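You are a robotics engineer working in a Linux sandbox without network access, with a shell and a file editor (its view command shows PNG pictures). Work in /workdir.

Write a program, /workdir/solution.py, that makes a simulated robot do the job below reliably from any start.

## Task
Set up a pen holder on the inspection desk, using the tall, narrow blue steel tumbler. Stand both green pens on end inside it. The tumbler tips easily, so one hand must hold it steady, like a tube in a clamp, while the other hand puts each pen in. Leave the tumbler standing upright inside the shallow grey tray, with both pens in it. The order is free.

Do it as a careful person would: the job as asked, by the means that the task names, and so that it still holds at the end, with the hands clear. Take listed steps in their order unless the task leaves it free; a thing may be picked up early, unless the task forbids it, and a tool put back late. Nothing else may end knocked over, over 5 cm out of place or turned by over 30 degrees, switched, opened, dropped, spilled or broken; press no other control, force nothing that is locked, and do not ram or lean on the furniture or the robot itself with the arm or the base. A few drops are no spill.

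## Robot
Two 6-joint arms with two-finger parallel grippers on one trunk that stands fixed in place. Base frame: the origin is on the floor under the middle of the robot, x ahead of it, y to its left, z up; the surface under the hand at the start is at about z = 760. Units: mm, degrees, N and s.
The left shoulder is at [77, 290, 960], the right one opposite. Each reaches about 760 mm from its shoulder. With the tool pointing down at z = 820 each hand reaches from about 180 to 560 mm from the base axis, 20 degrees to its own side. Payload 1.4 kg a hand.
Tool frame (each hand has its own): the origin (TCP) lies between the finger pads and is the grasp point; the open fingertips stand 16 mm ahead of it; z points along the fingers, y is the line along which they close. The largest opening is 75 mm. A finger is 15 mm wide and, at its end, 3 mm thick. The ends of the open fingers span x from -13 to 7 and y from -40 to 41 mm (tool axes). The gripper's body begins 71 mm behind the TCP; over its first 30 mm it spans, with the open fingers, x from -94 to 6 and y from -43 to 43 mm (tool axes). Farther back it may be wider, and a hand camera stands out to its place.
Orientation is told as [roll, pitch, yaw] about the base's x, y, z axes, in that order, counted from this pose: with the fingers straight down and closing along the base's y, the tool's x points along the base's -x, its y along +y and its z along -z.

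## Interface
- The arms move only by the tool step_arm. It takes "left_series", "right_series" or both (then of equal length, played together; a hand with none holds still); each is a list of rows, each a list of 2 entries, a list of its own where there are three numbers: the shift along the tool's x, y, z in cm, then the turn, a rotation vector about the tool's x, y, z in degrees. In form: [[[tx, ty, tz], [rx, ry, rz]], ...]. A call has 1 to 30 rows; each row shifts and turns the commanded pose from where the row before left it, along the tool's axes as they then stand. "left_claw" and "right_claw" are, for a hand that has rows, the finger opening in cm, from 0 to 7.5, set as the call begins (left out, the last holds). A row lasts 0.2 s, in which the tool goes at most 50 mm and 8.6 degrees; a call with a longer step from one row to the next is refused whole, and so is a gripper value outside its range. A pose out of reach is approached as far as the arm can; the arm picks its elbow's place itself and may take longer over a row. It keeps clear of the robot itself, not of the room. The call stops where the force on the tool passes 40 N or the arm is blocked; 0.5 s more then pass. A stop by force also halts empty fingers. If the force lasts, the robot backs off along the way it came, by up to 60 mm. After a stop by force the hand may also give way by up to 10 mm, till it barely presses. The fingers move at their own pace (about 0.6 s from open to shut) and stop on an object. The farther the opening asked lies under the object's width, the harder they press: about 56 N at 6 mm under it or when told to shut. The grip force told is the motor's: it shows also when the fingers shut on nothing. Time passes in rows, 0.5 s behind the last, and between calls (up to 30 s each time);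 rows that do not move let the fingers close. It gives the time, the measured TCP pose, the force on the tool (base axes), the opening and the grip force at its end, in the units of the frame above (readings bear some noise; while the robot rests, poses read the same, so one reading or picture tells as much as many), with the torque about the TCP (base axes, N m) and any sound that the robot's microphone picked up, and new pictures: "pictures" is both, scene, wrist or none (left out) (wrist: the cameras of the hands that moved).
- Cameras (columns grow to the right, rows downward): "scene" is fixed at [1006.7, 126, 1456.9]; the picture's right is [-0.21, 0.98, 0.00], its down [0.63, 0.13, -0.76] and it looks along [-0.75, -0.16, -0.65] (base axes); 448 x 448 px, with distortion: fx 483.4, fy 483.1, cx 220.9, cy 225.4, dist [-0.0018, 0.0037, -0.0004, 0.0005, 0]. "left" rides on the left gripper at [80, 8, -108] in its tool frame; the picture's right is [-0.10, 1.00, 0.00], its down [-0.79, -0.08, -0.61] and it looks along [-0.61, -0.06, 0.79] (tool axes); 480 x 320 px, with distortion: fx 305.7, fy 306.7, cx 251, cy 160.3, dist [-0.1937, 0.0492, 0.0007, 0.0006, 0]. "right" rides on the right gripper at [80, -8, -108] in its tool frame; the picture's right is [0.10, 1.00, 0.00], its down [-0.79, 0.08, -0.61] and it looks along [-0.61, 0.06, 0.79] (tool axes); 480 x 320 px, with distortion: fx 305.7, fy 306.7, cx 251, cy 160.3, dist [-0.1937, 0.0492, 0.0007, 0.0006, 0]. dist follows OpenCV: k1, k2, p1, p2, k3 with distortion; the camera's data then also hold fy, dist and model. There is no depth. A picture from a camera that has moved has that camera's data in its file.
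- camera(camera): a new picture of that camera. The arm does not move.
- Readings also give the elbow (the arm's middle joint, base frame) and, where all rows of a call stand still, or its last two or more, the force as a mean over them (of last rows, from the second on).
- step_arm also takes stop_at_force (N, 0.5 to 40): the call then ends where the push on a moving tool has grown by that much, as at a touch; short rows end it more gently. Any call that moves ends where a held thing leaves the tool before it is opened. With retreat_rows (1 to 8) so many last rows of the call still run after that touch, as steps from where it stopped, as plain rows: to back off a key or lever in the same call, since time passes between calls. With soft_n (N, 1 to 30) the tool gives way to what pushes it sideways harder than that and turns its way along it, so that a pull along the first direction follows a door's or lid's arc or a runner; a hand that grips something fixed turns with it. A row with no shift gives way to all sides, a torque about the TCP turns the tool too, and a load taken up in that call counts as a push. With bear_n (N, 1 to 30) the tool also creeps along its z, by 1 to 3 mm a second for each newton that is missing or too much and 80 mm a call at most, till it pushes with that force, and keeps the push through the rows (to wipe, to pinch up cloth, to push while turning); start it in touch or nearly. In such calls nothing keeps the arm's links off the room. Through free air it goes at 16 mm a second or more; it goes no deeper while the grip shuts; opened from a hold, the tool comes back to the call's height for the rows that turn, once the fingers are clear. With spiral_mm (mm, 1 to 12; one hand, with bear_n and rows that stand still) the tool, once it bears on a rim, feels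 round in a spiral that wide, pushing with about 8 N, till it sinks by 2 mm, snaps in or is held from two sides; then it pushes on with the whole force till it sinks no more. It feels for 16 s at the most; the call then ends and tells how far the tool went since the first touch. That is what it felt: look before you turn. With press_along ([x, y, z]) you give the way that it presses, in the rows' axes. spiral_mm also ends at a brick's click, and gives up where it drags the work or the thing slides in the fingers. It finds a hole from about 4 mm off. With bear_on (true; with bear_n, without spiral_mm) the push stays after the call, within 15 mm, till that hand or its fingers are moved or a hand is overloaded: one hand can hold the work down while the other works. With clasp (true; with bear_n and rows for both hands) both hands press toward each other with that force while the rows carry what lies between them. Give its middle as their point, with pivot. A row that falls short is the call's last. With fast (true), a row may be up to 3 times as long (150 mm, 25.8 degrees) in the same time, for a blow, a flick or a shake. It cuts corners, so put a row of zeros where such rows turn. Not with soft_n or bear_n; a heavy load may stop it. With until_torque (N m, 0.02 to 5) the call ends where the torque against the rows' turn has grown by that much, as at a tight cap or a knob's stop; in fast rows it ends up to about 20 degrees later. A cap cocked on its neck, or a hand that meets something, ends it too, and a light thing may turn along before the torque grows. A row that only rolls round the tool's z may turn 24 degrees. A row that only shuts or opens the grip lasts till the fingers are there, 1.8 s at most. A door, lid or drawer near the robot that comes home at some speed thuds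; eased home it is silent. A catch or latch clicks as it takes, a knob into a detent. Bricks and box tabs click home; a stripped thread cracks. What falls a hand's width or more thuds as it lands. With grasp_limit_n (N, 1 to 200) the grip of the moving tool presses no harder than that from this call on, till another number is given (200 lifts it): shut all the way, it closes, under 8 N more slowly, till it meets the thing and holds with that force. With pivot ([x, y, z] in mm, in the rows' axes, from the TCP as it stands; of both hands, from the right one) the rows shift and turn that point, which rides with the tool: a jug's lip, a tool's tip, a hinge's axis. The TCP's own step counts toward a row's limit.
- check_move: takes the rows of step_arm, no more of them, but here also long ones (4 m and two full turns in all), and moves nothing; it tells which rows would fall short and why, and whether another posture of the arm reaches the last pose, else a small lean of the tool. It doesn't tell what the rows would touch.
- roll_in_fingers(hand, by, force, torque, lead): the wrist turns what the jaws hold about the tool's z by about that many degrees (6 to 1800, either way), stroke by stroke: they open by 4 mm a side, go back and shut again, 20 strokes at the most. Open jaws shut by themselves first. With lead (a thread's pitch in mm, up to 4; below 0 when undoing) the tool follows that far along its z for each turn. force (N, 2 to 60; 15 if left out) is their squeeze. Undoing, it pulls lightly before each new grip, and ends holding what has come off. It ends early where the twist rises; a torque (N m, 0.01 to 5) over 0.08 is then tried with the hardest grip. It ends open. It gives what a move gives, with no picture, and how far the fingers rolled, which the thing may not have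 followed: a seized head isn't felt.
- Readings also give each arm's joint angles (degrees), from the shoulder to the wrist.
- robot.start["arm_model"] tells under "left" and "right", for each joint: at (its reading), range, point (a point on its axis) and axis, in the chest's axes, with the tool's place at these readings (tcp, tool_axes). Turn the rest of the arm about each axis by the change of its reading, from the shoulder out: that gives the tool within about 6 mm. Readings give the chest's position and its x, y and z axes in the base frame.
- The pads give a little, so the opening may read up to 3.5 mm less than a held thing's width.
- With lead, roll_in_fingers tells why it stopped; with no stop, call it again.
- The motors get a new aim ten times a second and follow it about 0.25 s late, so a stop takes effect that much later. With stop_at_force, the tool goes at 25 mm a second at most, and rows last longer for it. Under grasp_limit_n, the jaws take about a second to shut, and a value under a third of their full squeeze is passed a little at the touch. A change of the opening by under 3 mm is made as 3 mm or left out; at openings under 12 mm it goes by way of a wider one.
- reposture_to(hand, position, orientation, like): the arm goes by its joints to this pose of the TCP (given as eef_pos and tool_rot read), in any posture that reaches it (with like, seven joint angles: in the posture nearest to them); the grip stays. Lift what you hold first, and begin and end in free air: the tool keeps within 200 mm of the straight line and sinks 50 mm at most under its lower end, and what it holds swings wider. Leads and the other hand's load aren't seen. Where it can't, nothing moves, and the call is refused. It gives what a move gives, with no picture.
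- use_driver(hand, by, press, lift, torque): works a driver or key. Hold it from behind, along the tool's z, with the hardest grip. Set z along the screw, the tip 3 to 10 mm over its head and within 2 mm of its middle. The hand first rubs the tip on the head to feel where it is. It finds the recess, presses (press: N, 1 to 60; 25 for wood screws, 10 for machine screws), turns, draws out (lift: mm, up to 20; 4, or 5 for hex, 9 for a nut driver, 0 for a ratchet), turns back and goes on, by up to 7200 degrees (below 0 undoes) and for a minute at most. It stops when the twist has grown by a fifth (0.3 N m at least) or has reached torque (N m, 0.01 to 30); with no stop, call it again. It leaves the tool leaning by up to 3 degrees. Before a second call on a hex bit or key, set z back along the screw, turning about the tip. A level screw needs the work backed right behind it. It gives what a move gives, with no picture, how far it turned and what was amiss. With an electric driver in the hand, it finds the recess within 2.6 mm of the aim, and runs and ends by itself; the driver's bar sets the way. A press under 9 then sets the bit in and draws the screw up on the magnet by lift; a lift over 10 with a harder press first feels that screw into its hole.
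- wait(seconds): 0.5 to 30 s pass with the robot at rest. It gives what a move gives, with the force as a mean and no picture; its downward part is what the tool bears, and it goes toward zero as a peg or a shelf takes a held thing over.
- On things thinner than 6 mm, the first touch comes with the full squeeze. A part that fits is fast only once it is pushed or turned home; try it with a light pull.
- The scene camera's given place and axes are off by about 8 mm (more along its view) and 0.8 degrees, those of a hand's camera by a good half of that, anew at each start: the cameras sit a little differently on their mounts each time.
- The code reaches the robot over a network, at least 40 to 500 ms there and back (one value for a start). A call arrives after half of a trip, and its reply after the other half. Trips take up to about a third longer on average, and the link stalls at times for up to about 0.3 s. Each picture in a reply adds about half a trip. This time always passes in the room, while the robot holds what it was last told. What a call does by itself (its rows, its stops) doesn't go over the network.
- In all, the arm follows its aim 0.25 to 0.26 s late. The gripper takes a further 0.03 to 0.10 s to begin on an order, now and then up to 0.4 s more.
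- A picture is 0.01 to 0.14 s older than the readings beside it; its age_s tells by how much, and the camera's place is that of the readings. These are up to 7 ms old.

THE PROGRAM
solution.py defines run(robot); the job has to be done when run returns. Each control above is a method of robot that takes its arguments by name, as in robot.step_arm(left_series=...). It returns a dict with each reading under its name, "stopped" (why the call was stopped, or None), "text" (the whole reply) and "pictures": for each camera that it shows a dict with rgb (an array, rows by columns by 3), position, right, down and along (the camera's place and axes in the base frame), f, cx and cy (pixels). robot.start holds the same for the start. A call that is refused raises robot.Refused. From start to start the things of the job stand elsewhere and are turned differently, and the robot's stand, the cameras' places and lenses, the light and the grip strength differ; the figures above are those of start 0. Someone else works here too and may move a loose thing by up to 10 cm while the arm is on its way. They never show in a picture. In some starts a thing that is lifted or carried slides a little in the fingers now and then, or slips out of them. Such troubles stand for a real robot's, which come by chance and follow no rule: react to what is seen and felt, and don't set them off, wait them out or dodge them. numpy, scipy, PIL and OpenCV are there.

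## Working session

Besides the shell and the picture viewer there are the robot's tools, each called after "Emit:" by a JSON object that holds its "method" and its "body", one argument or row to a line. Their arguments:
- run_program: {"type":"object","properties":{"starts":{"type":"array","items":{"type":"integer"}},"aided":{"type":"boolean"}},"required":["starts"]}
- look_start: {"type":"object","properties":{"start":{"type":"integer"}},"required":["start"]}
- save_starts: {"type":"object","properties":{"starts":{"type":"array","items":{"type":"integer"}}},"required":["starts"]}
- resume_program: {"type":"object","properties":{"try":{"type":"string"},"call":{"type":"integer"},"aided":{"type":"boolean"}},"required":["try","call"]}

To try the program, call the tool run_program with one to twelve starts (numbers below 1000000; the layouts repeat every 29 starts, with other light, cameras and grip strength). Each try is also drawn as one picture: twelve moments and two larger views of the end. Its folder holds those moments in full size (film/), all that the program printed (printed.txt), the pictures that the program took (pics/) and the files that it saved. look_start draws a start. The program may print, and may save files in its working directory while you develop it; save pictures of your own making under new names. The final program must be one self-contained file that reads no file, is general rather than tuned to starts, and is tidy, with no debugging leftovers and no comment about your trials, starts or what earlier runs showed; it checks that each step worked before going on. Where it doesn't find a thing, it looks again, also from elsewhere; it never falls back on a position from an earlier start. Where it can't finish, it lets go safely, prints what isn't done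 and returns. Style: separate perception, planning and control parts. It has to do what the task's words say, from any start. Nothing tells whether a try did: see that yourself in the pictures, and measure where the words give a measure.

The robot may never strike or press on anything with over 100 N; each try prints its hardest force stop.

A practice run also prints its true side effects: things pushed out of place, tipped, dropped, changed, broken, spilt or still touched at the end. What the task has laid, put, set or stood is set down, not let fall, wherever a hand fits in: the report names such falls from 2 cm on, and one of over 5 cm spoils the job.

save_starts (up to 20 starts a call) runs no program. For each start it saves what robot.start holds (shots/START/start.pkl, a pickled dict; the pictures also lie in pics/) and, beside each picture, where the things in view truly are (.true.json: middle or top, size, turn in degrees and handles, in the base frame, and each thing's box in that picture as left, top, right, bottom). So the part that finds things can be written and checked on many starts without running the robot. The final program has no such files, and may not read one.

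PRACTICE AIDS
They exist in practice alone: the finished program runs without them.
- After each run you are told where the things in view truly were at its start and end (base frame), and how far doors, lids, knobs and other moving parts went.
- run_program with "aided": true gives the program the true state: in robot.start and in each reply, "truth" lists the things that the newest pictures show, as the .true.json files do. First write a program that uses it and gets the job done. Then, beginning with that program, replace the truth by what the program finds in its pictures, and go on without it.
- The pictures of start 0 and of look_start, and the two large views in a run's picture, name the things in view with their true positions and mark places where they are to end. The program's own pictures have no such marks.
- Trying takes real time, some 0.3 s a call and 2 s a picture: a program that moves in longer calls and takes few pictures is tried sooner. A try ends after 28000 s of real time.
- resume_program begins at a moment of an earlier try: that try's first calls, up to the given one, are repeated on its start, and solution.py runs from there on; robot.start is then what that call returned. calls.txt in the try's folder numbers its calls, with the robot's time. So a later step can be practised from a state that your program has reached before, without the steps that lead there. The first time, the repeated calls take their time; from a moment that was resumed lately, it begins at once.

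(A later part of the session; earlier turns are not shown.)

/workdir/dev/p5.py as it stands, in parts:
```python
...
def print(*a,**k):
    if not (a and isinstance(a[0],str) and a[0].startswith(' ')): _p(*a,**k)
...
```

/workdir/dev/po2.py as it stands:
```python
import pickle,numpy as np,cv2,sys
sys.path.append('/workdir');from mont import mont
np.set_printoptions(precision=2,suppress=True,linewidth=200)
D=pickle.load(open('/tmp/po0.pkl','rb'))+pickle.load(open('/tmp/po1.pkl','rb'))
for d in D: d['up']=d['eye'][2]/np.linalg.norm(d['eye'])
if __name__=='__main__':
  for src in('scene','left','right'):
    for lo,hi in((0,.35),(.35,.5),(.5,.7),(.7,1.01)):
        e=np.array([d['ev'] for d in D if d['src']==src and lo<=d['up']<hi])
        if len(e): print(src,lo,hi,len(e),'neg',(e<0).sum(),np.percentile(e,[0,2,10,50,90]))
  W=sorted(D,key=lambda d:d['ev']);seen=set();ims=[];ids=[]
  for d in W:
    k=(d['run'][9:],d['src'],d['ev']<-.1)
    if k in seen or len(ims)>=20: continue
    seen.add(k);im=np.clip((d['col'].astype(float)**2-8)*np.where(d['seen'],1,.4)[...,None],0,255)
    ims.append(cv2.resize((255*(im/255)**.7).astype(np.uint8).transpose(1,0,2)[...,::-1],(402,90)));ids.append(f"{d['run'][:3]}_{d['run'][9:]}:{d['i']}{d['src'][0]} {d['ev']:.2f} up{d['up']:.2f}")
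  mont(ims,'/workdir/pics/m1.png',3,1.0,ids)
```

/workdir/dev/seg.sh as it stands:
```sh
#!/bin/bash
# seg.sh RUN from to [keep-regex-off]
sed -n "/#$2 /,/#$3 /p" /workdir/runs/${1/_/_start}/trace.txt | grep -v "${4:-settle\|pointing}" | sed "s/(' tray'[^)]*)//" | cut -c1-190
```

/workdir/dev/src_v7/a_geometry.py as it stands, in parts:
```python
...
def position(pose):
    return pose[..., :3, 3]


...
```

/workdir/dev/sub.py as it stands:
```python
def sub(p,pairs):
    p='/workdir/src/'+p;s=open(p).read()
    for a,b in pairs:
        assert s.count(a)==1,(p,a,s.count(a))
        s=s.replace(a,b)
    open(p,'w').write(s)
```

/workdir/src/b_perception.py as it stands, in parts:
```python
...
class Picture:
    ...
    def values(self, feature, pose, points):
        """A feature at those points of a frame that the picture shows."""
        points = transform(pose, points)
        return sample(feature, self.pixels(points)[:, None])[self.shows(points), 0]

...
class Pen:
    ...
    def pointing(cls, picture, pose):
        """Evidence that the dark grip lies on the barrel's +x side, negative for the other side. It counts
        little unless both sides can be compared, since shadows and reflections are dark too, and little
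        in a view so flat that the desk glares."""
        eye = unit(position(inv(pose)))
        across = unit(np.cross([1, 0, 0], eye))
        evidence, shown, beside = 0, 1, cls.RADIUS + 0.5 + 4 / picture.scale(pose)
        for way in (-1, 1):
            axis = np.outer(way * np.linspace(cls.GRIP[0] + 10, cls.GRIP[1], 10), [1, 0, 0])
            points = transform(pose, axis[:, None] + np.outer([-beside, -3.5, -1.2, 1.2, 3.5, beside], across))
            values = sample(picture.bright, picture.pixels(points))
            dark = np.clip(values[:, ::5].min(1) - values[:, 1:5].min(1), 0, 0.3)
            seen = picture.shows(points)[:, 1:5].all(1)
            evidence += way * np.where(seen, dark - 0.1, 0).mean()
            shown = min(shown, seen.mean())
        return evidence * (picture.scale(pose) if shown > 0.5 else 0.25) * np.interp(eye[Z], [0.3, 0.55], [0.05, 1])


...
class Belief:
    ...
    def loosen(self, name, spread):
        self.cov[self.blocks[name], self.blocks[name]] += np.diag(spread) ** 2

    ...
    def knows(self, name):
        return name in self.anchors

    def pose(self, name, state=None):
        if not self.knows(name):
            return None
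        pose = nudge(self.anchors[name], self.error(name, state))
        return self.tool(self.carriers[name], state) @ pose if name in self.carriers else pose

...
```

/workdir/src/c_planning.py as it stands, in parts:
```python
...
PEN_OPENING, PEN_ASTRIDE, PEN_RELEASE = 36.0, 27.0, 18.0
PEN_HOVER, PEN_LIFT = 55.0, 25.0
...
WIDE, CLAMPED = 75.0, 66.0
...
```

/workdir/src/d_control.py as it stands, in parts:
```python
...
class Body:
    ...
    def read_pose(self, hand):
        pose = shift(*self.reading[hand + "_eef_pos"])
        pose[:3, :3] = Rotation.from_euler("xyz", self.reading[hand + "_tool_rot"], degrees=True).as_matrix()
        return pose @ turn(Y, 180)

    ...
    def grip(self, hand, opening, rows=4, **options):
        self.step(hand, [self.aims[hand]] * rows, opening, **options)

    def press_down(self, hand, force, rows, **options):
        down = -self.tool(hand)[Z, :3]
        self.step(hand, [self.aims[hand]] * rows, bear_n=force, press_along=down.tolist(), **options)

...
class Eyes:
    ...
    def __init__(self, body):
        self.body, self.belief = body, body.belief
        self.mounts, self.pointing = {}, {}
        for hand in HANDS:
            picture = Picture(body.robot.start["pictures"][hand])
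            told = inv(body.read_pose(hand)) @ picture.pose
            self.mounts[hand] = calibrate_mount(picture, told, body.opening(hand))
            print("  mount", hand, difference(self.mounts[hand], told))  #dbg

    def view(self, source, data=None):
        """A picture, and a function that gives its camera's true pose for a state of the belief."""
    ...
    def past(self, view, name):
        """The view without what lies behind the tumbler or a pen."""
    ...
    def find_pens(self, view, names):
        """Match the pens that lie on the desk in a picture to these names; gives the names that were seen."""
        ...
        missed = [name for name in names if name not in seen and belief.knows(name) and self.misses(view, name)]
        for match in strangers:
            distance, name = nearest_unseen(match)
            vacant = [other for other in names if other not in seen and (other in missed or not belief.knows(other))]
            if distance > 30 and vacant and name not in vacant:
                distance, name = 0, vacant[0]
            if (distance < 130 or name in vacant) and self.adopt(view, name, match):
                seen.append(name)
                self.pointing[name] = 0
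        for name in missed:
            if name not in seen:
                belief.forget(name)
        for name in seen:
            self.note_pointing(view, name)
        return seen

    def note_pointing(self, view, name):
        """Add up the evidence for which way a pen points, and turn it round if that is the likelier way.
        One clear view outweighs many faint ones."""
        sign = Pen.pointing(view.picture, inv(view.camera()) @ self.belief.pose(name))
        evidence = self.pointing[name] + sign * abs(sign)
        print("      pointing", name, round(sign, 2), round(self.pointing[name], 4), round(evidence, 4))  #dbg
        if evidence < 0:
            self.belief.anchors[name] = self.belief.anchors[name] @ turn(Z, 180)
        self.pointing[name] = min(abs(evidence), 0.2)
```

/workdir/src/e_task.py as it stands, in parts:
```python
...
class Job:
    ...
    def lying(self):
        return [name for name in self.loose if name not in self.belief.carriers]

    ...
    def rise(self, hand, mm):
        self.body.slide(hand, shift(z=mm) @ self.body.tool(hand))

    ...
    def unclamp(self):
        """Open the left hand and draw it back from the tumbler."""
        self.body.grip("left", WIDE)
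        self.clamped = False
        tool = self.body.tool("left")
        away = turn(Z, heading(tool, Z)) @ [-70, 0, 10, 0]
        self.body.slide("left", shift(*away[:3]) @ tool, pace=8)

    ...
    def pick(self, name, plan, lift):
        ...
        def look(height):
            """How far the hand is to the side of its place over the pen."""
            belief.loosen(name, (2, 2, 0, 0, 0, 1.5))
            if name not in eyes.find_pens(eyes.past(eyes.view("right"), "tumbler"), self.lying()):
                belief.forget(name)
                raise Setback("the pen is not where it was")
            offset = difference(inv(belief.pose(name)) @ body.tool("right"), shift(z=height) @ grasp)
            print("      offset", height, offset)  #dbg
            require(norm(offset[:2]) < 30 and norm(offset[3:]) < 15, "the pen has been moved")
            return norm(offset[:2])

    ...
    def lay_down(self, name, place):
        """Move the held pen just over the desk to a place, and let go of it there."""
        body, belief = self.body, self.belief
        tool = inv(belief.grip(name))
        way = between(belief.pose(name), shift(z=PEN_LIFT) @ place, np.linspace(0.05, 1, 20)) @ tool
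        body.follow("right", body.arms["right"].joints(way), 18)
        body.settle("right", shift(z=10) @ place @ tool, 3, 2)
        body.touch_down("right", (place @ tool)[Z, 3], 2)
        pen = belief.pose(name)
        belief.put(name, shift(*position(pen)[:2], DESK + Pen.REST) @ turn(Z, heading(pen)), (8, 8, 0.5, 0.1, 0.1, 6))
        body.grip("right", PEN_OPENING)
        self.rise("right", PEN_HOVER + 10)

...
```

```bash
cd /workdir && dev/seg.sh 022_113 238 285 'pointing'
```

```text
    #238 r n3  t 414.8 [460.6, -35.0, 960.5] F [-4.3, -2.7, -2.2] w 10.5 38.3 
      settle [ 0.2 -0.1 -0.6  0.1  0.1 -0.1]
    #239 camera right ('mbler', 461, -37, 850, -55, 0) ('pen', 464, -27, 836, -119, 85) ('pen', 459, -35, 905, -104, 81) 
      fuse tumbler share 0.93/13 surprise 8 
      outside? [-0.5 -0.4 -0.5 -0.5 -0.5 -0.5 -0.5 -0.5]
      settle [  1.4   1.5 -10.4   0.4   0.1  -0.1]
    #240 r n4  t 416.8 [463.4, -33.2, 954.0] F [-2.6, -2.2, 1.6] w 10.2 35.8 
      settle [-1.4 -0.3 -3.9 -0.   0.2  0.3]
      settle [-1.4 -0.3 -3.9 -0.   0.2  0.3]
    #241 r n3  t 418.2 [462.8, -33.4, 949.7] F [0.5, -0.1, 1.2] w 10.2 36.3 
      settle [-0.8 -0.1  0.4  0.2  0.2  0. ]
      settle [ -0.8  -0.1 -19.6   0.2   0.2   0. ]
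    #242 r n6  t 420.1 [462.4, -34.0, 930.0] F [0.4, 0.0, 1.6] w 10.2 36.5 
      settle [-0.5  0.4  0.   0.1  0.3  0.1]
      home [-0.5  0.4  0.   0.1  0.3  0.1]
    #243 r n4 {'right_claw': 1.8} t 421.9 [462.5, -33.8, 929.2] F [-2.26, -0.62, 0.8] w 18.2 0.0 
    #244 r n12  t 425.0 [450.4, -52.9, 1076.1] F [-0.2, -0.2, -1.3] w 18.2 0.0 
    #245 camera right ('mbler', 461, -37, 850, -55, 0) ('pen', 464, -27, 836, -118, 81) ('pen', 451, -35, 835, -75, 72) 
    #246 r n18 {'right_claw': 3.6} t 429.8 [376.5, -383.9, 1085.0] F [-2.1, 1.6, -5.1] w 36.2 0.0 
    #247 camera scene ('mbler', 461, -37, 850, -55, 0) ('pen', 464, -26, 836, -118, 81) 
      fuse tray share 0.84/54 surprise 0 
      carried [459.4 -31.7 759.1] 0.0 grasp [  6.4   0.4 119.5]
      settle [ 0.   0.  18.9  0.  -0.  -0. ]
    #248 l n6  t 432.2 [445.5, -41.3, 890.4] F [0.3, -0.9, -4.5] w 66.5 56.8 
      settle [ 2.9 -2.4 16.7 -1.  -1.4 -0.1]
    #249 l n6  t 434.2 [446.4, -41.2, 899.6] F [0.5, -0.7, -5.1] w 66.5 57.5 
      settle [ 1.9 -2.5  7.4 -1.2 -1.6 -0.7]
    #250 l n4  t 435.8 [448.5, -42.8, 904.8] F [6.2, -0.9, -5.3] w 66.5 56.9 
      settle [-0.2 -0.9  2.2 -1.  -0.6 -0.6]
    #251 camera scene ('mbler', 461, -35, 865, -54, 1) ('pen', 464, -24, 851, -122, 81) 
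      fuse tumbler share 1.00/14 surprise 0 
      fuse tray share 0.86/55 surprise 0 
      carried [459.  -27.9 775.2] 1.1 grasp [  6.7   0.3 119.8]
      settle [-6.7 33.9  2.9 -0.9 -0.6  5.9]
    #252 l n10  t 439.2 [443.0, -15.1, 922.8] F [8.0, -2.1, -0.5] w 66.5 57.6 
      settle [ -2.6   6.8 -15.4   2.1   2.3   1.4]
    #253 l n6  t 441.2 [442.8, -13.8, 921.9] F [2.1, -3.0, -0.9] w 66.5 57.1 
      settle [ -2.4   5.5 -14.5   2.1   2.3   1.2]
    #254 l n5  t 442.9 [442.6, -12.6, 921.0] F [3.6, -2.3, 2.2] w 66.5 56.7 
      settle [ -2.2   4.3 -13.5   2.1   2.4   1. ]
    #255 camera scene ('mbler', 453, -11, 851, -48, 1) ('pen', 456, -1, 837, -117, 78) 
      fuse tumbler share 1.00/14 surprise 106 REFUSED
      fuse tumbler share 1.00/14 surprise 5 
      fuse tray share 0.86/55 surprise 0 
      carried [452.    8.2 777. ] 3.4 grasp [ 19.9   8.1 133.3]
      settle [ 6.1 -4.9 -7.8  2.1  2.6 -0. ]
    #256 l n5  t 445.3 [448.9, -14.4, 920.7] F [-4.9, 1.2, 3.5] w 66.5 57.0 
      settle [ 0.4 -3.5 -7.6  0.4  0.1 -0.3]
    #257 l n4  t 446.9 [449.4, -17.0, 920.2] F [-4.7, 3.2, 5.8] w 66.5 57.1 
      settle [-0.1 -0.9 -7.   0.2 -0.3 -0.2]
    #258 l n3  t 448.2 [449.5, -18.7, 919.6] F [-3.9, 2.3, 7.5] w 66.5 57.0 
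      settle [-0.2  0.8 -6.4  0.6 -0.3  0.3]
    #259 camera scene ('mbler', 458, -12, 852, -48, 4) ('pen', 460, -2, 838, -129, 76) 
      fuse tumbler share 1.00/18 surprise 4 
      fuse tray share 0.86/55 surprise 0 
      settle [-6.1 -2.8 -3.   2.7 -2.8 -0.1]
    #260 l n5  t 450.6 [444.8, -25.1, 919.5] F [1.8, 1.1, 6.8] w 66.5 56.1 
      settle [-1.4  3.7 -2.9  1.8 -0.8  0.9]
    #261 l n4  t 452.1 [442.0, -25.4, 919.5] F [2.5, -0.2, 6.5] w 66.5 56.8 
      settle [ 1.4  4.1 -3.   1.1  0.4  0.9]
    #262 l n3  t 453.4 [442.3, -23.6, 919.2] F [-0.5, -0.3, 6.3] w 66.5 57.1 
      settle [ 1.2  2.3 -2.7  0.7  0.4  0.5]
    #263 l n7 {'bear_n': 3} t 455.6 [442.3, -23.5, 919.2] F [-0.71, 0.73, 6.73] w 66.5 56.1 
      touched 12.708526987706705
    #264 l n4 {'left_claw': 7.5} t 457.5 [444.8, -11.0, 887.0] F [-1.58, 0.55, 2.71] w 75.0 0.1 
    #265 l n11  t 460.4 [440.4, 58.3, 889.6] F [3.8, -1.5, -1.7] w 75.0 0.1 
Setback: the tumbler slid in the fingers and was set down.
    #266 r n2  t 461.5 [376.2, -385.1, 1087.2] F [0.52, 0.2, -0.48] w 36.2 0.0 
    #267 r n3  t 462.9 [376.4, -385.1, 1087.4] F [0.37, -0.04, -0.66] w 36.2 0.1 
    #268 camera scene ('mbler', 454, -11, 850, -47, 0) ('pen', 459, -2, 836, -123, 78) 
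      gone? tumbler False 6.8
      fuse tray share 0.94/50 surprise 0 
    #269 camera scene ('mbler', 454, -11, 850, -47, 0) ('pen', 459, -2, 836, -123, 78) 
      gone? tumbler False 6.8
      fuse tray share 0.94/50 surprise 0 
    #270 l n16 {'left_claw': 7.5} t 468.1 [287.9, 291.4, 1052.6] F [2.3, 0.0, -0.1] w 75.0 0.0 
Setback: the left hand did not arrive.
    #271 r n2  t 469.3 [376.4, -385.2, 1087.5] F [0.57, -0.07, -0.53] w 36.2 0.0 
    #272 r n3  t 470.7 [376.4, -385.2, 1087.6] F [0.18, 0.0, -0.72] w 36.2 0.1 
    #273 camera scene ('mbler', 454, -11, 850, -47, 0) ('pen', 459, -2, 836, -123, 78) 
      fuse tumbler share 0.98/119 surprise 7 
      fuse tray share 1.00/64 surprise 1 
    #274 camera scene ('mbler', 454, -11, 850, -47, 0) ('pen', 459, -2, 836, -123, 78) 
      fuse tumbler share 0.98/119 surprise 4 
      fuse tray share 0.97/62 surprise 1 
    #275 l n11 {'left_claw': 7.5} t 474.6 [411.5, 107.9, 957.2] F [-4.2, 2.8, -1.4] w 75.0 0.1 
Setback: the left hand did not arrive.
    #276 r n2  t 475.8 [376.4, -385.2, 1087.7] F [0.59, -0.14, -0.46] w 36.2 0.1 
    #277 r n3  t 477.1 [376.4, -385.2, 1087.7] F [0.58, 0.28, -0.18] w 36.2 0.0 
    #278 camera scene ('mbler', 454, -11, 850, -47, 0) ('pen', 459, -2, 836, -123, 78) 
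      fuse tumbler share 0.97/67 surprise 2 
      fuse tray share 0.91/58 surprise 0 
    #279 camera scene ('mbler', 454, -11, 850, -47, 0) ('pen', 459, -2, 836, -123, 78) 
      fuse tumbler share 0.99/67 surprise 2 
      fuse tray share 0.89/57 surprise 0 
    #280 l n4 {'left_claw': 7.5} t 479.6 [411.9, 80.4, 980.5] F [-7.4, 3.9, -3.4] w 75.0 0.0 
    #281 camera left ('mbler', 454, -11, 850, -47, 0) 
      fuse tumbler share 0.97/116 surprise 3 
      gone? tray False 4.7
    #282 l n7 {'left_claw': 7.5} t 482.8 [435.2, 108.9, 936.7] F [-0.8, -0.4, 2.1] w 75.0 0.0 
      settle [ 4.3 -5.9 -6.6 -0.4  0.2 -0.2]
    #283 l n3  t 484.1 [438.1, 106.3, 926.1] F [-4.0, 0.6, -1.1] w 75.0 0.1 
      settle [ 1.5 -3.4  4.1 -0.3 -0.5  0.2]
    #284 camera left ('mbler', 454, -11, 850, -47, 0) 
      fuse tumbler share 0.97/92 surprise 4 
      settle [  7.6 -61.2 -37.9 -26.1  -2.7   0.2]
    #285 l n8  t 486.9 [448.6, 48.9, 887.2] F [0.6, 0.1, 3.5] w 75.0 0.1 
```

View /workdir/runs/022_start113/film.png

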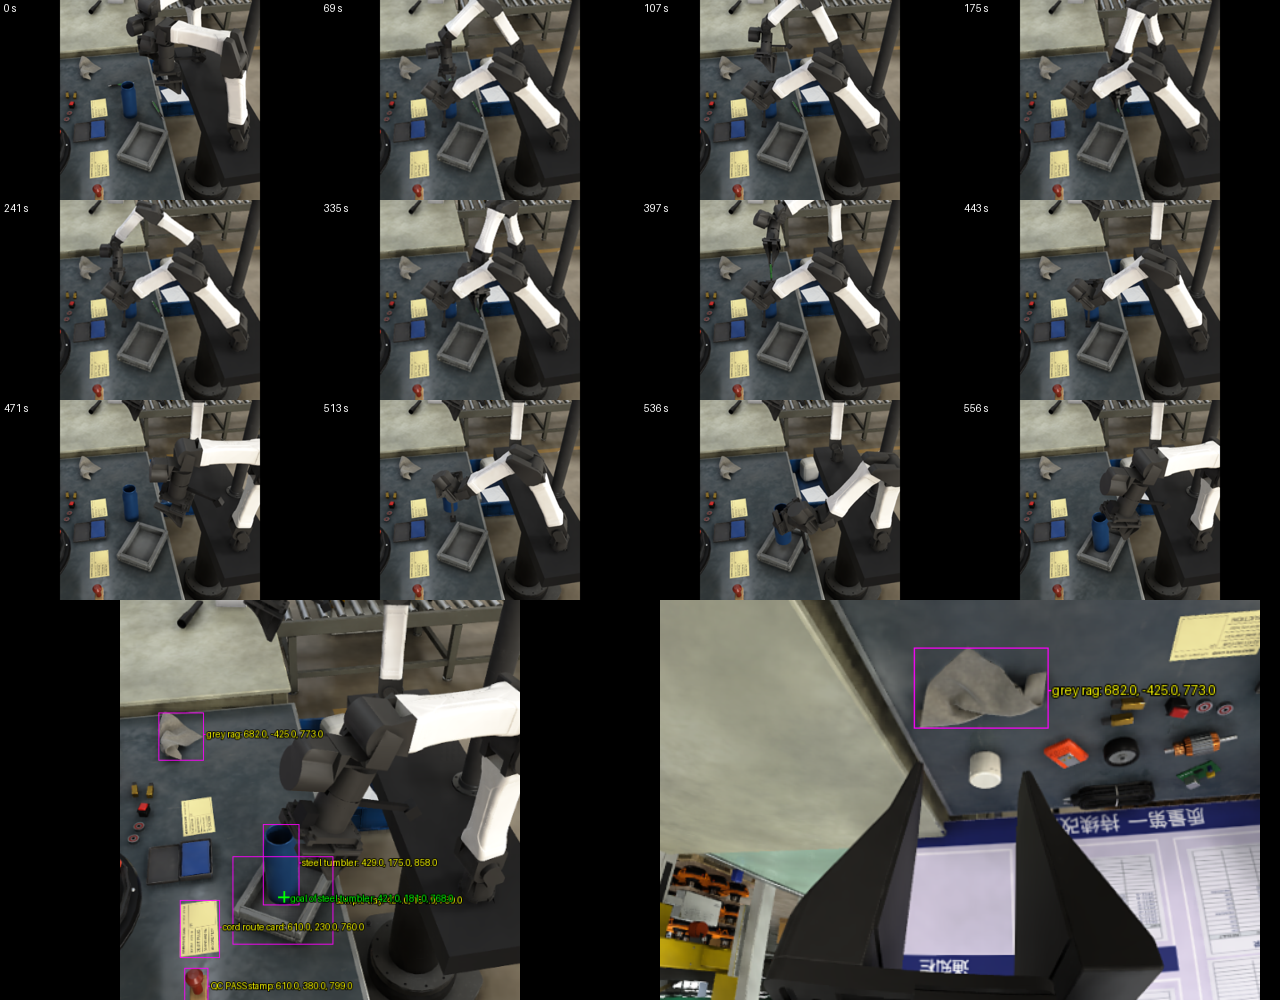

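```bash
cd /workdir && dev/seg.sh 022_113 48 104 'pointing\|settle' | cut -c1-170; echo ....; dev/seg.sh 022_113 168 200 'xxx' | cut -c1-170
```

```text
    #48 r n3 {'right_claw': 2.7} t 84.7 [435.3, -288.8, 777.0] F [0.7, -0.7, 1.0] w 28.8 0.1 
    #49 r n3 {'right_claw': 2.7} t 86.0 [435.0, -288.2, 777.4] F [0.9, -0.6, -0.7] w 28.8 0.1 
    #50 r n7 {'bear_n': 3} t 88.7 [434.1, -287.9, 772.5] F [-2.68, 0.55, 4.06] w 26.0 1.0 
    #51 r n7 {'bear_n': 3} t 90.8 [434.1, -287.7, 772.2] F [-3.51, 0.07, 6.44] w 26.0 0.4 
      touched 1.361289168578196
    #52 camera right ('mbler', 461, -37, 850, -55, 0) ('pen', 449, -236, 765, 80, 0) ('pen', 325, -33, 765, 104, 0) 
      fuse pen 2 share 1.00/32 surprise 2 
      gone? pen 1 False 9.3
      offset 0 [-1.3  1.9  2.   0.4 -1.5 -0.8]
    #53 r n7 {'bear_n': 2, 'grasp_limit_n': 22, 'right_claw': 0.0} t 94.5 [434.1, -287.5, 772.2] F [-4.49, 0.06, 6.02] w 10.8 29.9 
    #54 r n2 {'grasp_limit_n': 45.0, 'right_claw': 0.0} t 96.1 [434.1, -287.5, 772.2] F [-4.79, -0.17, 6.17] w 10.8 43.0 
    #55 r n6  t 98.1 [429.8, -286.2, 809.6] F [-0.4, -0.5, -2.9] w 10.0 39.6 
    #56 r n30  t 101.7 [423.3, -230.3, 871.5] F [-0.6, -0.7, -0.2] w 0.0 38.8 {'stopped': 'stopped in row 13 (right hand): the held thing left the tool; the commanded pos
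Setback: stopped in row 13 (right hand): the held thing left the tool; the commanded pose is now the measured one.
    #57 r n2  t 102.9 [423.4, -230.3, 871.6] F [0.24, -0.21, -0.07] w 0.0 38.8 
    #58 r n4 {'right_claw': 1.8} t 104.6 [423.4, -230.5, 871.5] F [-0.07, -0.01, 0.23] w 18.0 0.0 
    #59 r n3  t 106.0 [423.4, -230.5, 871.5] F [-0.28, 0.11, -0.11] w 18.0 0.1 
    #60 camera scene ('mbler', 461, -37, 850, -55, 0) ('pen', 505, -163, 764, 129, 54) ('pen', 325, -33, 765, 104, 0) 
      fuse tumbler share 1.00/13 surprise 1 
      fuse tray share 0.84/54 surprise 1 
      fuse pen 1 share 1.00/36 surprise 5 
    #61 camera scene ('mbler', 461, -37, 850, -55, 0) ('pen', 505, -163, 764, 129, 54) ('pen', 325, -33, 765, 104, 0) 
      fuse tumbler share 1.00/13 surprise 1 
      fuse tray share 0.84/54 surprise 0 
      fuse pen 1 share 1.00/36 surprise 5 
  fetch relay pen 1 -32.569403215581595 {'pen 1': (array([326.3, -57.1, 765.6]), 105)}
    #62 r n26 {'right_claw': 3.6} t 113.9 [319.3, -35.3, 834.6] F [-0.3, -1.3, 0.8] w 36.0 0.1 
    #63 camera right ('mbler', 461, -37, 850, -55, 0) ('pen', 505, -163, 764, 129, 54) ('pen', 325, -33, 765, 104, 0) 
      fuse pen 1 share 1.00/18 surprise 1 
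      offset 55.0 [-0.2  4.   3.1  0.3 -0.5 -0.7]
    #64 r n5  t 116.2 [325.1, -32.5, 797.8] F [-0.2, 0.0, 2.0] w 36.0 0.0 
    #65 r n3  t 117.5 [322.9, -33.6, 794.2] F [1.2, 0.6, 2.4] w 36.0 0.0 
    #66 camera right ('mbler', 461, -37, 850, -55, 0) ('pen', 505, -163, 764, 129, 54) ('pen', 325, -33, 765, 104, 0) 
      fuse pen 1 share 0.88/30 surprise 3 
      offset 20 [ 3.3  0.9 -2.8  0.2  0.5  0.8]
    #67 r n3 {'right_claw': 2.7} t 119.4 [324.6, -36.3, 787.8] F [0.3, 0.7, 2.1] w 27.0 0.1 
    #68 r n7 {'bear_n': 3} t 121.6 [325.0, -36.5, 774.3] F [-0.7, -0.4, 4.7] w 27.0 0.2 
    #69 r n7 {'bear_n': 3} t 123.7 [324.8, -36.3, 774.1] F [-1.35, -1.67, 6.69] w 27.0 0.2 
      touched -3.417814946771159
    #70 camera right ('mbler', 461, -37, 850, -55, 0) ('pen', 505, -163, 764, 129, 54) ('pen', 325, -33, 765, 104, 0) 
      gone? pen 1 False 3.3
Setback: the pen is not where it was.
    #71 r n2  t 125.5 [324.7, -36.3, 774.1] F [-1.41, -1.65, 6.41] w 27.0 0.5 
    #72 r n13  t 128.8 [322.7, -38.0, 920.0] F [0.0, -2.2, -2.6] w 27.0 0.1 
    #73 camera scene ('mbler', 461, -37, 850, -55, 0) ('pen', 505, -163, 764, 129, 54) ('pen', 325, -33, 765, 104, 0) 
      fuse tray share 0.86/55 surprise 1 
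      adopt pen 1 [326.3 -58.1 765. ]
      fuse pen 1 share 1.00/36 surprise 4 
    #74 camera scene ('mbler', 461, -37, 850, -55, 0) ('pen', 505, -163, 764, 129, 54) ('pen', 325, -33, 765, 104, 0) 
      fuse tray share 0.86/55 surprise 1 
      fuse pen 1 share 1.00/36 surprise 4 
  fetch relay pen 1 -33.67847412494565 {'pen 1': (array([326.3, -58.1, 765. ]), -74)}
    #75 r n30 {'right_claw': 3.6} t 137.1 [326.6, -104.7, 841.7] F [-0.1, 1.2, 1.4] w 36.0 0.1 
    #76 r n3 {'right_claw': 3.6} t 138.4 [340.8, -109.5, 839.5] F [-2.7, 0.5, 0.5] w 36.0 0.0 
    #77 r n3  t 139.8 [344.9, -111.3, 830.3] F [-2.1, -0.7, 1.2] w 36.0 0.1 
    #78 camera right ('mbler', 461, -37, 850, -55, 0) ('pen', 505, -163, 764, 129, 54) ('pen', 325, -33, 765, 104, 0) 
      fuse pen 1 share 1.00/22 surprise 1 
      adopt pen 2 [ 514.7 -184.2  765. ]
      fuse pen 2 share 1.00/26 surprise 2 
      offset 55.0 [ 3.3  2.   0.5  0.1 -0.3  0.5]
    #79 r n5  t 142.2 [348.0, -109.6, 796.6] F [-0.9, 0.2, 1.2] w 36.0 0.0 
    #80 r n3  t 143.5 [342.3, -110.0, 793.1] F [1.6, -1.0, 0.5] w 36.0 0.0 
    #81 camera right ('mbler', 461, -37, 850, -55, 0) ('pen', 505, -163, 764, 129, 54) ('pen', 325, -33, 765, 104, 0) 
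      fuse pen 1 share 1.00/20 surprise 1 
      fuse pen 2 share 1.00/16 surprise 2 
      offset 20 [ 3.3  0.7 -1.4 -0.1  0.6 -0. ]
    #82 r n3 {'right_claw': 2.7} t 145.6 [341.6, -106.7, 784.9] F [1.5, -0.8, 2.3] w 27.0 0.1 
    #83 r n3 {'right_claw': 2.7} t 146.9 [338.8, -106.9, 782.0] F [1.1, -0.2, 1.3] w 27.0 0.1 
    #84 r n3 {'right_claw': 2.7} t 148.3 [338.2, -107.1, 781.3] F [0.0, -0.9, 1.6] w 27.0 0.1 
    #85 r n7 {'bear_n': 3} t 150.4 [339.5, -106.9, 774.3] F [-1.05, -1.11, 4.39] w 27.2 0.2 
    #86 r n7 {'bear_n': 3} t 152.6 [339.5, -106.9, 774.3] F [-1.41, -1.29, 6.32] w 27.2 0.1 
      touched -0.06774592461761131
    #87 camera right ('mbler', 461, -37, 850, -55, 0) ('pen', 505, -163, 764, 129, 54) ('pen', 325, -33, 765, 104, 0) 
      fuse pen 1 share 1.00/22 surprise 2 
      gone? pen 2 False 3.4
      offset 0 [-110.     1.6   -0.1    0.2   -0.1  179.9]
Setback: the pen has been moved.
    #88 r n2  t 154.2 [339.5, -106.9, 774.3] F [-1.32, -1.15, 6.21] w 27.2 0.3 
    #89 r n7  t 156.4 [334.6, -108.1, 820.0] F [-0.9, -0.7, -1.9] w 27.0 0.1 
    #90 camera scene ('mbler', 461, -37, 850, -55, 0) ('pen', 505, -163, 764, 129, 54) ('pen', 325, -33, 765, 104, 0) 
      fuse tray share 0.84/54 surprise 0 
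      fuse pen 1 share 1.00/36 surprise 6 
      gone? pen 2 False 6.3
    #91 camera scene ('mbler', 461, -37, 850, -55, 0) ('pen', 505, -163, 764, 129, 54) ('pen', 325, -33, 765, 104, 0) 
      fuse tray share 0.84/54 surprise 0 
      fuse pen 1 share 1.00/36 surprise 5 
      gone? pen 2 False 6.1
  fetch relay pen 1 -32.32991562193619 {'pen 1': (array([326.2, -57.3, 765. ]), 105), 'pen 2': (array([ 512.5, -181.6,  765. ]), 129)}
    #92 r n30 {'right_claw': 3.6} t 165.9 [306.0, -52.1, 840.7] F [-0.4, -1.0, -1.5] w 36.0 0.1 
    #93 r n3 {'right_claw': 3.6} t 167.3 [321.4, -36.6, 835.8] F [-2.9, -1.7, 1.4] w 36.0 0.1 
    #94 camera right ('mbler', 461, -37, 850, -55, 0) ('pen', 505, -163, 764, 129, 54) ('pen', 325, -33, 765, 104, 0) 
      fuse pen 1 share 1.00/19 surprise 1 
      gone? pen 2 False 6.5
      offset 55.0 [-2.8  2.   4.6 -0.1  0.7 -0.2]
    #95 r n5  t 169.5 [326.2, -30.6, 799.6] F [1.6, 0.9, 2.5] w 36.0 0.0 
    #96 r n3  t 170.9 [322.4, -32.9, 795.0] F [2.1, 0.8, 0.2] w 36.0 0.0 
    #97 camera right ('mbler', 461, -37, 850, -55, 0) ('pen', 505, -163, 764, 129, 54) ('pen', 325, -33, 765, 104, 0) 
      fuse pen 1 share 0.81/29 surprise 3 
      gone? pen 2 False 6.7
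      offset 20 [-0.1  1.2 -1.2 -0.  -0.1  0.2]
    #98 r n3 {'right_claw': 2.7} t 172.8 [321.8, -33.1, 785.2] F [-0.5, 0.1, 1.3] w 27.2 0.1 
    #99 r n3 {'right_claw': 2.7} t 174.2 [322.0, -33.0, 785.2] F [-1.1, -0.9, 0.5] w 27.2 0.1 
    #100 r n3 {'right_claw': 2.7} t 175.5 [322.8, -32.5, 785.3] F [0.0, -0.6, 0.3] w 27.2 0.0 
    #101 r n7 {'bear_n': 3} t 177.7 [324.4, -31.6, 774.3] F [-1.78, -1.72, 4.42] w 27.2 0.5 
    #102 r n7 {'bear_n': 3} t 179.8 [324.5, -31.7, 774.3] F [-2.36, -2.37, 7.09] w 27.2 0.0 
      touched -2.3876337254715736
    #103 camera right ('mbler', 461, -37, 850, -55, 0) ('pen', 505, -163, 764, 129, 54) ('pen', 325, -33, 765, 104, 0) 
      fuse pen 1 share 0.86/31 surprise 11 
      gone? pen 2 False 6.6
      offset 0 [ -45.    -1.5   -5.1    1.6   -1.1 -180. ]
Setback: the pen has been moved.
    #104 r n2  t 181.4 [324.5, -31.7, 774.3] F [-2.26, -1.97, 6.93] w 27.2 0.6 
....
    #168 r n4  t 293.7 [341.1, -115.6, 823.4] F [-2.7, -1.5, 1.0] w 36.2 0.0 
      settle [ 4.2  4.5  3.2  0.2 -1.   0.1]
    #169 r n3  t 295.0 [343.7, -110.1, 824.2] F [-2.8, -1.6, -0.8] w 36.2 0.1 
      settle [ 1.7 -0.9  2.5  0.3 -0.6  0.1]
    #170 camera right ('mbler', 461, -37, 850, -55, 0) ('pen', 464, -27, 836, -118, 85) ('pen', 325, -33, 765, 104, 0) 
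      fuse pen 1 share 1.00/22 surprise 2 
      pointing pen 1 -0.0 0.0008 0.0008
      offset 55.0 [ 2.4  2.6 -2.9 -0.5 -0.7 -0.8]
      settle [ -3.1   1.6 -32.1   0.9  -0.3   0.8]
    #171 r n5  t 297.3 [346.1, -108.5, 796.5] F [-0.5, -1.1, 1.8] w 36.2 0.1 
      settle [-5.8 -0.1 -4.   0.1  1.2  0.7]
    #172 r n3  t 298.6 [339.3, -109.8, 791.4] F [-1.7, -0.5, 1.2] w 36.2 0.2 
      settle [ 0.9  1.2  1.1 -0.1  0.1 -0.2]
    #173 camera right ('mbler', 461, -37, 850, -55, 0) ('pen', 464, -27, 836, -118, 85) ('pen', 325, -33, 765, 104, 0) 
      fuse pen 1 share 1.00/22 surprise 1 
      pointing pen 1 -0.01 0.0008 0.0006
      offset 20 [ 1.8 -2.4 -1.5  0.4  0.   0.4]
      settle [ 1.9  2.3 -9.5 -0.1  0.4 -0.4]
    #174 r n3 {'right_claw': 2.7} t 300.5 [337.0, -108.5, 781.2] F [-2.9, -1.7, 1.0] w 27.5 0.1 
      settle [ 4.1  1.   0.7  0.1 -0.7 -0.4]
    #175 r n3 {'right_claw': 2.7} t 301.8 [341.3, -107.1, 781.3] F [-3.3, -0.8, 0.5] w 27.5 0.0 
      settle [-0.2 -0.4  0.6 -0.2  0.1 -0. ]
    #176 r n7 {'bear_n': 3} t 304.0 [342.9, -106.6, 774.5] F [-2.91, -1.7, 4.56] w 27.5 0.6 
    #177 r n7 {'bear_n': 3} t 306.1 [342.9, -106.5, 774.4] F [-3.31, -2.33, 6.68] w 27.5 0.7 
      touched 1.4603468554487335
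    #178 camera right ('mbler', 461, -37, 850, -55, 0) ('pen', 464, -27, 836, -118, 85) ('pen', 325, -33, 765, 104, 0) 
      fuse pen 1 share 1.00/21 surprise 2 
      pointing pen 1 -0.02 0.0006 0.0
      offset 0 [0.2 1.4 1.4 0.2 0.2 0.1]
    #179 r n7 {'bear_n': 2, 'grasp_limit_n': 22, 'right_claw': 0.0} t 310.6 [342.8, -105.1, 774.0] F [-3.15, -2.24, 5.94] w 3.2 25.8 
    #180 r n2 {'grasp_limit_n': 45.0, 'right_claw': 0.0} t 311.7 [342.7, -105.0, 774.0] F [-2.88, -2.23, 5.19] w 3.0 60.0 
Setback: the fingers missed the pen.
    #181 r n2  t 312.9 [342.8, -105.0, 774.0] F [-2.94, -2.14, 5.54] w 3.0 60.2 
    #182 r n4 {'right_claw': 1.8} t 315.0 [345.0, -105.0, 774.7] F [0.14, 0.02, -0.31] w 18.0 0.1 
    #183 r n6  t 316.9 [339.4, -106.6, 821.5] F [0.5, -1.2, -2.1] w 18.0 0.1 
    #184 camera scene ('mbler', 461, -37, 850, -55, 0) ('pen', 464, -27, 836, -118, 85) ('pen', 328, -31, 765, 103, 0) 
      fuse tray share 0.84/54 surprise 0 
      fuse pen 1 share 0.97/35 surprise 3 
      pointing pen 1 -0.02 0.0 -0.0002
    #185 camera scene ('mbler', 461, -37, 850, -55, 0) ('pen', 464, -27, 836, -118, 85) ('pen', 328, -31, 765, 103, 0) 
      fuse tray share 0.83/53 surprise 0 
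      fuse pen 1 share 0.97/35 surprise 2 
      pointing pen 1 0.02 0.0002 0.0006
  fetch relay pen 1 -33.129957464154764 {'pen 1': (array([330.6, -53.5, 765.2]), 104)}
    #186 r n30 {'right_claw': 3.6} t 325.5 [309.4, -50.5, 837.7] F [0.2, -0.4, 1.4] w 36.0 0.1 
    #187 r n3 {'right_claw': 3.6} t 326.8 [325.4, -35.4, 833.3] F [-2.8, -2.0, -0.3] w 36.0 0.1 
      settle [-1.4  1.5 -3.7  0.4  0.4  0.3]
    #188 camera right ('mbler', 461, -37, 850, -55, 0) ('pen', 464, -27, 836, -118, 85) ('pen', 328, -31, 765, 103, 0) 
      fuse pen 1 share 1.00/20 surprise 1 
      pointing pen 1 0.05 0.0006 0.0031
      offset 55.0 [-2.5  0.8  2.5 -0.   0.6  0.4]
      settle [  0.2   2.6 -37.5   0.5   0.2  -0.4]
    #189 r n5  t 329.1 [330.4, -29.9, 800.7] F [1.1, -0.1, 1.7] w 36.0 0.0 
      settle [-5.  -2.9 -4.6 -0.2  1.  -0.2]
    #190 r n3  t 330.4 [325.8, -32.0, 795.1] F [1.1, 0.0, 2.7] w 36.0 0.1 
      settle [-0.4 -0.9  1.  -0.4  0.3 -0.2]
    #191 camera right ('mbler', 461, -37, 850, -55, 0) ('pen', 464, -27, 836, -118, 85) ('pen', 328, -31, 765, 103, 0) 
      fuse pen 1 share 0.88/30 surprise 5 
      pointing pen 1 0.04 0.0031 0.0049
      offset 20 [ 2.2  1.4 -0.5 -0.7 -0.2  1.5]
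      settle [ 1.8 -1.9 -9.6 -0.3  0.7 -1.5]
    #192 r n3 {'right_claw': 2.7} t 332.7 [325.1, -33.1, 785.1] F [0.6, -0.6, 0.5] w 26.0 0.0 
      settle [ 2.4 -0.8  0.4 -0.  -0.6 -0.2]
    #193 r n3 {'right_claw': 2.7} t 334.1 [325.8, -33.8, 784.7] F [-2.2, -0.3, 1.6] w 26.0 0.1 
      settle [ 1.7 -0.1  0.8  0.  -0.5  0. ]
    #194 r n3 {'right_claw': 2.7} t 335.5 [328.6, -33.5, 785.0] F [0.2, 1.0, 0.2] w 26.0 0.0 
      settle [-1.1 -0.4  0.5 -0.2  0.3  0.1]
    #195 r n7 {'bear_n': 3} t 337.6 [329.3, -33.5, 776.2] F [-1.25, -0.89, 4.94] w 26.0 0.3 
    #196 r n7 {'bear_n': 3} t 339.8 [329.1, -33.3, 776.1] F [-2.05, -1.96, 7.28] w 26.0 0.5 
      touched -0.4127610595932083
    #197 camera right ('mbler', 461, -37, 850, -55, 0) ('pen', 464, -27, 836, -118, 85) ('pen', 328, -31, 765, 103, 0) 
      fuse pen 1 share 0.81/29 surprise 1 
      pointing pen 1 -0.0 0.0049 0.0049
      offset 0 [ 1.5 -1.1  0.6 -0.1 -0.3 -0.3]
    #198 r n7 {'bear_n': 2, 'grasp_limit_n': 22, 'right_claw': 0.0} t 344.2 [328.6, -32.6, 774.7] F [-1.32, -1.63, 6.46] w 9.0 39.4 
    #199 r n2 {'grasp_limit_n': 45.0, 'right_claw': 0.0} t 345.3 [328.3, -32.3, 774.7] F [-1.11, -1.65, 5.38] w 8.8 42.6 
    #200 r n4  t 347.4 [324.3, -37.6, 786.8] F [-0.7, 0.1, -2.5] w 8.8 45.7 
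```

```bash
cd /workdir && export OMP_NUM_THREADS=1 OPENBLAS_NUM_THREADS=1 && cat > dev/po4.py <<'E'
import sys;sys.path.append('/workdir/dev')
from po2 import *
def ev(d,mode,thr=0.1):
    B=d['bright'].astype(float);S=d['seen'];beside=5.5+4/d['scale']
    cols=np.clip(np.round((np.array([-beside,-3.5,-1.2,1.2,3.5,beside])+16)*2).astype(int),0,64)
    e=0;shown=1
    for way in(-1,1):
        rows=np.round(way*np.linspace(54,72,10)+100).astype(int)
        v=B[rows][:,cols];seen=S[rows][:,cols][:,1:5].all(1)
        lo=v[:,::5].min(1)-v[:,1:5].min(1);hi=v[:,::5].max(1)-v[:,1:5].min(1)
        if mode==0: s=np.clip(lo,0,.3)-thr
        else: s=np.clip(np.clip(thr,lo,hi),0,.3)-thr
        e+=way*np.where(seen,s,0).mean();shown=min(shown,seen.mean())
    return e*(d['scale'] if shown>.5 else .25)*np.interp(d['up'],[.3,.55],[.05,1]),shown>.5
for mode,thr in((0,.1),(1,.1),(1,.08),(1,.13)):
    R=np.array([ev(d,mode,thr) for d in D])
    print('mode',mode,thr)
    for two in(1,0):
      for src in('scene','left','right'):
        e=R[(R[:,1]==two)&np.array([d['src']==src for d in D]),0]
        if len(e): print('  two' if two else '  one',src,len(e),'neg',(e<-0.002).sum(),(e<-0.01).sum(),np.round(np.percentile(e,[0,2,10,50,90]),3))
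E
python3 dev/po4.py
```

```text
mode 0 0.1
  two scene 618 neg 1 0 [-0.    0.04  0.08  0.13  0.19]
  two left 75 neg 0 0 [0.03 0.03 0.05 0.17 0.21]
  two right 223 neg 1 1 [-0.06  0.13  0.19  0.33  0.53]
  one scene 177 neg 31 27 [-0.03 -0.02 -0.01  0.02  0.05]
  one left 73 neg 1 0 [-0.    0.    0.01  0.03  0.05]
  one right 686 neg 66 39 [-0.03 -0.02 -0.    0.02  0.05]
mode 1 0.1
  two scene 618 neg 0 0 [-0.    0.04  0.06  0.12  0.16]
  two left 75 neg 0 0 [0.02 0.03 0.04 0.13 0.19]
  two right 223 neg 1 1 [-0.04  0.07  0.14  0.24  0.46]
  one scene 177 neg 1 1 [-0.03 -0.    0.    0.02  0.05]
  one left 73 neg 0 0 [0.   0.   0.   0.03 0.05]
  one right 686 neg 27 9 [-0.03 -0.01  0.    0.01  0.05]
mode 1 0.08
  two scene 618 neg 0 0 [-0.    0.04  0.07  0.12  0.16]
  two left 75 neg 0 0 [0.02 0.03 0.04 0.14 0.19]
  two right 223 neg 1 1 [-0.04  0.08  0.15  0.24  0.47]
  one scene 177 neg 2 1 [-0.03 -0.    0.    0.01  0.06]
  one left 73 neg 0 0 [0.   0.   0.   0.03 0.06]
  one right 686 neg 42 14 [-0.03 -0.01 -0.    0.01  0.05]
mode 1 0.13
  two scene 618 neg 0 0 [-0.    0.04  0.06  0.11  0.16]
  two left 75 neg 0 0 [0.03 0.03 0.04 0.13 0.19]
  two right 223 neg 1 1 [-0.04  0.07  0.13  0.23  0.45]
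  one scene 177 neg 4 1 [-0.03 -0.    0.    0.02  0.04]
  one left 73 neg 0 0 [0.   0.   0.01 0.03 0.04]
  one right 686 neg 14 5 [-0.02 -0.    0.    0.01  0.04]
```

```bash
cd /workdir && python3 - <<'E'
exec(open('/workdir/dev/sub.py').read())
sub('b_perception.py',[
('''        """Evidence that the dark grip lies on the barrel's +x side, negative for the other side. It counts
        little unless both sides can be compared, since shadows and reflections are dark too, and little
        in a view so flat that the desk glares."""
''','''        """Evidence that the dark grip lies on the barrel's +x side, negative for the other side. A stretch tells
        only if it stands out from the desk on both its flanks, or on neither. Since shadows and reflections are
        dark too, all counts little unless both sides can be compared, or in a view so flat that the desk glares."""
'''),
('''            dark = np.clip(values[:, ::5].min(1) - values[:, 1:5].min(1), 0, 0.3)
''','''            contrasts = np.sort(values[:, ::5], 1).T - values[:, 1:5].min(1)
            dark = np.clip(np.clip(0.12, *contrasts), 0, 0.3)
'''),
("dark - 0.1, 0)","dark - 0.12, 0)")])
sub('d_control.py',[
("self.mounts, self.pointing = {}, {}","self.mounts, self.pointing, self.last_seen = {}, {}, {}"),
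('''                self.pointing[name] = 0
''','''                self.recall_pointing(name)
'''),
('''    def note_pointing(self, view, name):
''','''    def recall_pointing(self, name):
        """What was known of the way a pen points holds only if it has been found again just where it lay."""
        change = inv(self.last_seen.get(name, np.eye(4))) @ self.belief.pose(name)
        unmoved = norm(position(change)) < 15 and abs(change[X, X]) > 0.97
        self.pointing[name] = self.pointing[name] * change[X, X] if unmoved else 0

    def note_pointing(self, view, name):
'''),
('''        self.pointing[name] = min(abs(evidence), 0.2)''','''        self.pointing[name], self.last_seen[name] = min(abs(evidence), 0.2), self.belief.pose(name)'''),
('''    def press_down(self''','''    def release(self, hand, opening):
        """Let go of a thing that was borne down on; the hand springs to where it is really aimed."""
        self.grip(hand, opening)
        self.aims[hand] = self.read_pose(hand)

    def press_down(self''')])
sub('e_task.py',[
('''        self.body.grip("left", WIDE)
        self.clamped = False''','''        self.body.release("left", WIDE)
        self.clamped = False'''),
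('''        body.grip("right", PEN_OPENING)
        self.rise("right", PEN_HOVER + 10)''','''        body.release("right", PEN_OPENING)
        self.rise("right", PEN_HOVER + 10)'''),
('''            """How far the hand is to the side of its place over the pen."""
            belief.loosen(name, (2, 2, 0, 0, 0, 1.5))
            if name not in eyes.find_pens(eyes.past(eyes.view("right"), "tumbler"), self.lying()):
''','''            """How far the hand is to the side of its place over the pen. Once the fingers are down they hide
            much of it, and it is enough that the pen is not plainly gone."""
            belief.loosen(name, (2, 2, 0, 0, 0, 1.5))
            seen = eyes.find_pens(eyes.past(eyes.view("right"), "tumbler"), self.lying())
            if name not in seen and (height or not belief.knows(name)):
''')])
E
awk 'length>120 && !/#dbg/' src/*.py; python3 build.py dev; grep -n "pointing" dev/*.py | grep -v "^dev/po" | head
```

```text
2061 lines
dev/ep2.py:13:    eyes=Eyes.__new__(Eyes);eyes.body=body;eyes.belief=b;eyes.mounts=st['mounts'];eyes.pointing=st['pointing']
dev/harness.py:26:    _rec.states[(_rec.n(),source)]=copy.deepcopy(dict(mean=b.mean,cov=b.cov,anchors=b.anchors,carriers=b.carriers,read_joints=b.read_joints,mounts=self.mounts,pointing=self.pointing,reading={k:x for k,x in self.body.reading.items() if k not in('pictures','truth')}))
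dev/p4.py:17:    print(s,' | '.join(out),{k:round(v,2) for k,v in e.pointing.items()},[l.strip() for l in f.getvalue().splitlines() if 'REF' in l])
dev/p5.py:15:        out.append(f"{n[:4]} {norm(e):3.0f}"+(f" {dy:4.0f} p{j.eyes.pointing[n]:.2f}" if 'pen' in n else f" {(dy+90)%180-90:3.0f}" if n=='tray' else ''))
dev/pt1.py:1:# collect samples for pointing evidence
dev/rp.py:14:    eyes=Eyes.__new__(Eyes);eyes.body=body;eyes.belief=b;eyes.mounts=st['mounts'];eyes.pointing=st['pointing']
```

```bash
cd /workdir && sed -i "s/eyes.pointing=st\['pointing'\]/eyes.pointing=st['pointing'];eyes.last_seen={}/" dev/rp.py dev/ep2.py && cp -r src dev/src_v8 && python3 -m pyflakes solution.py 2>/dev/null | head
```

```text
(no output)
```

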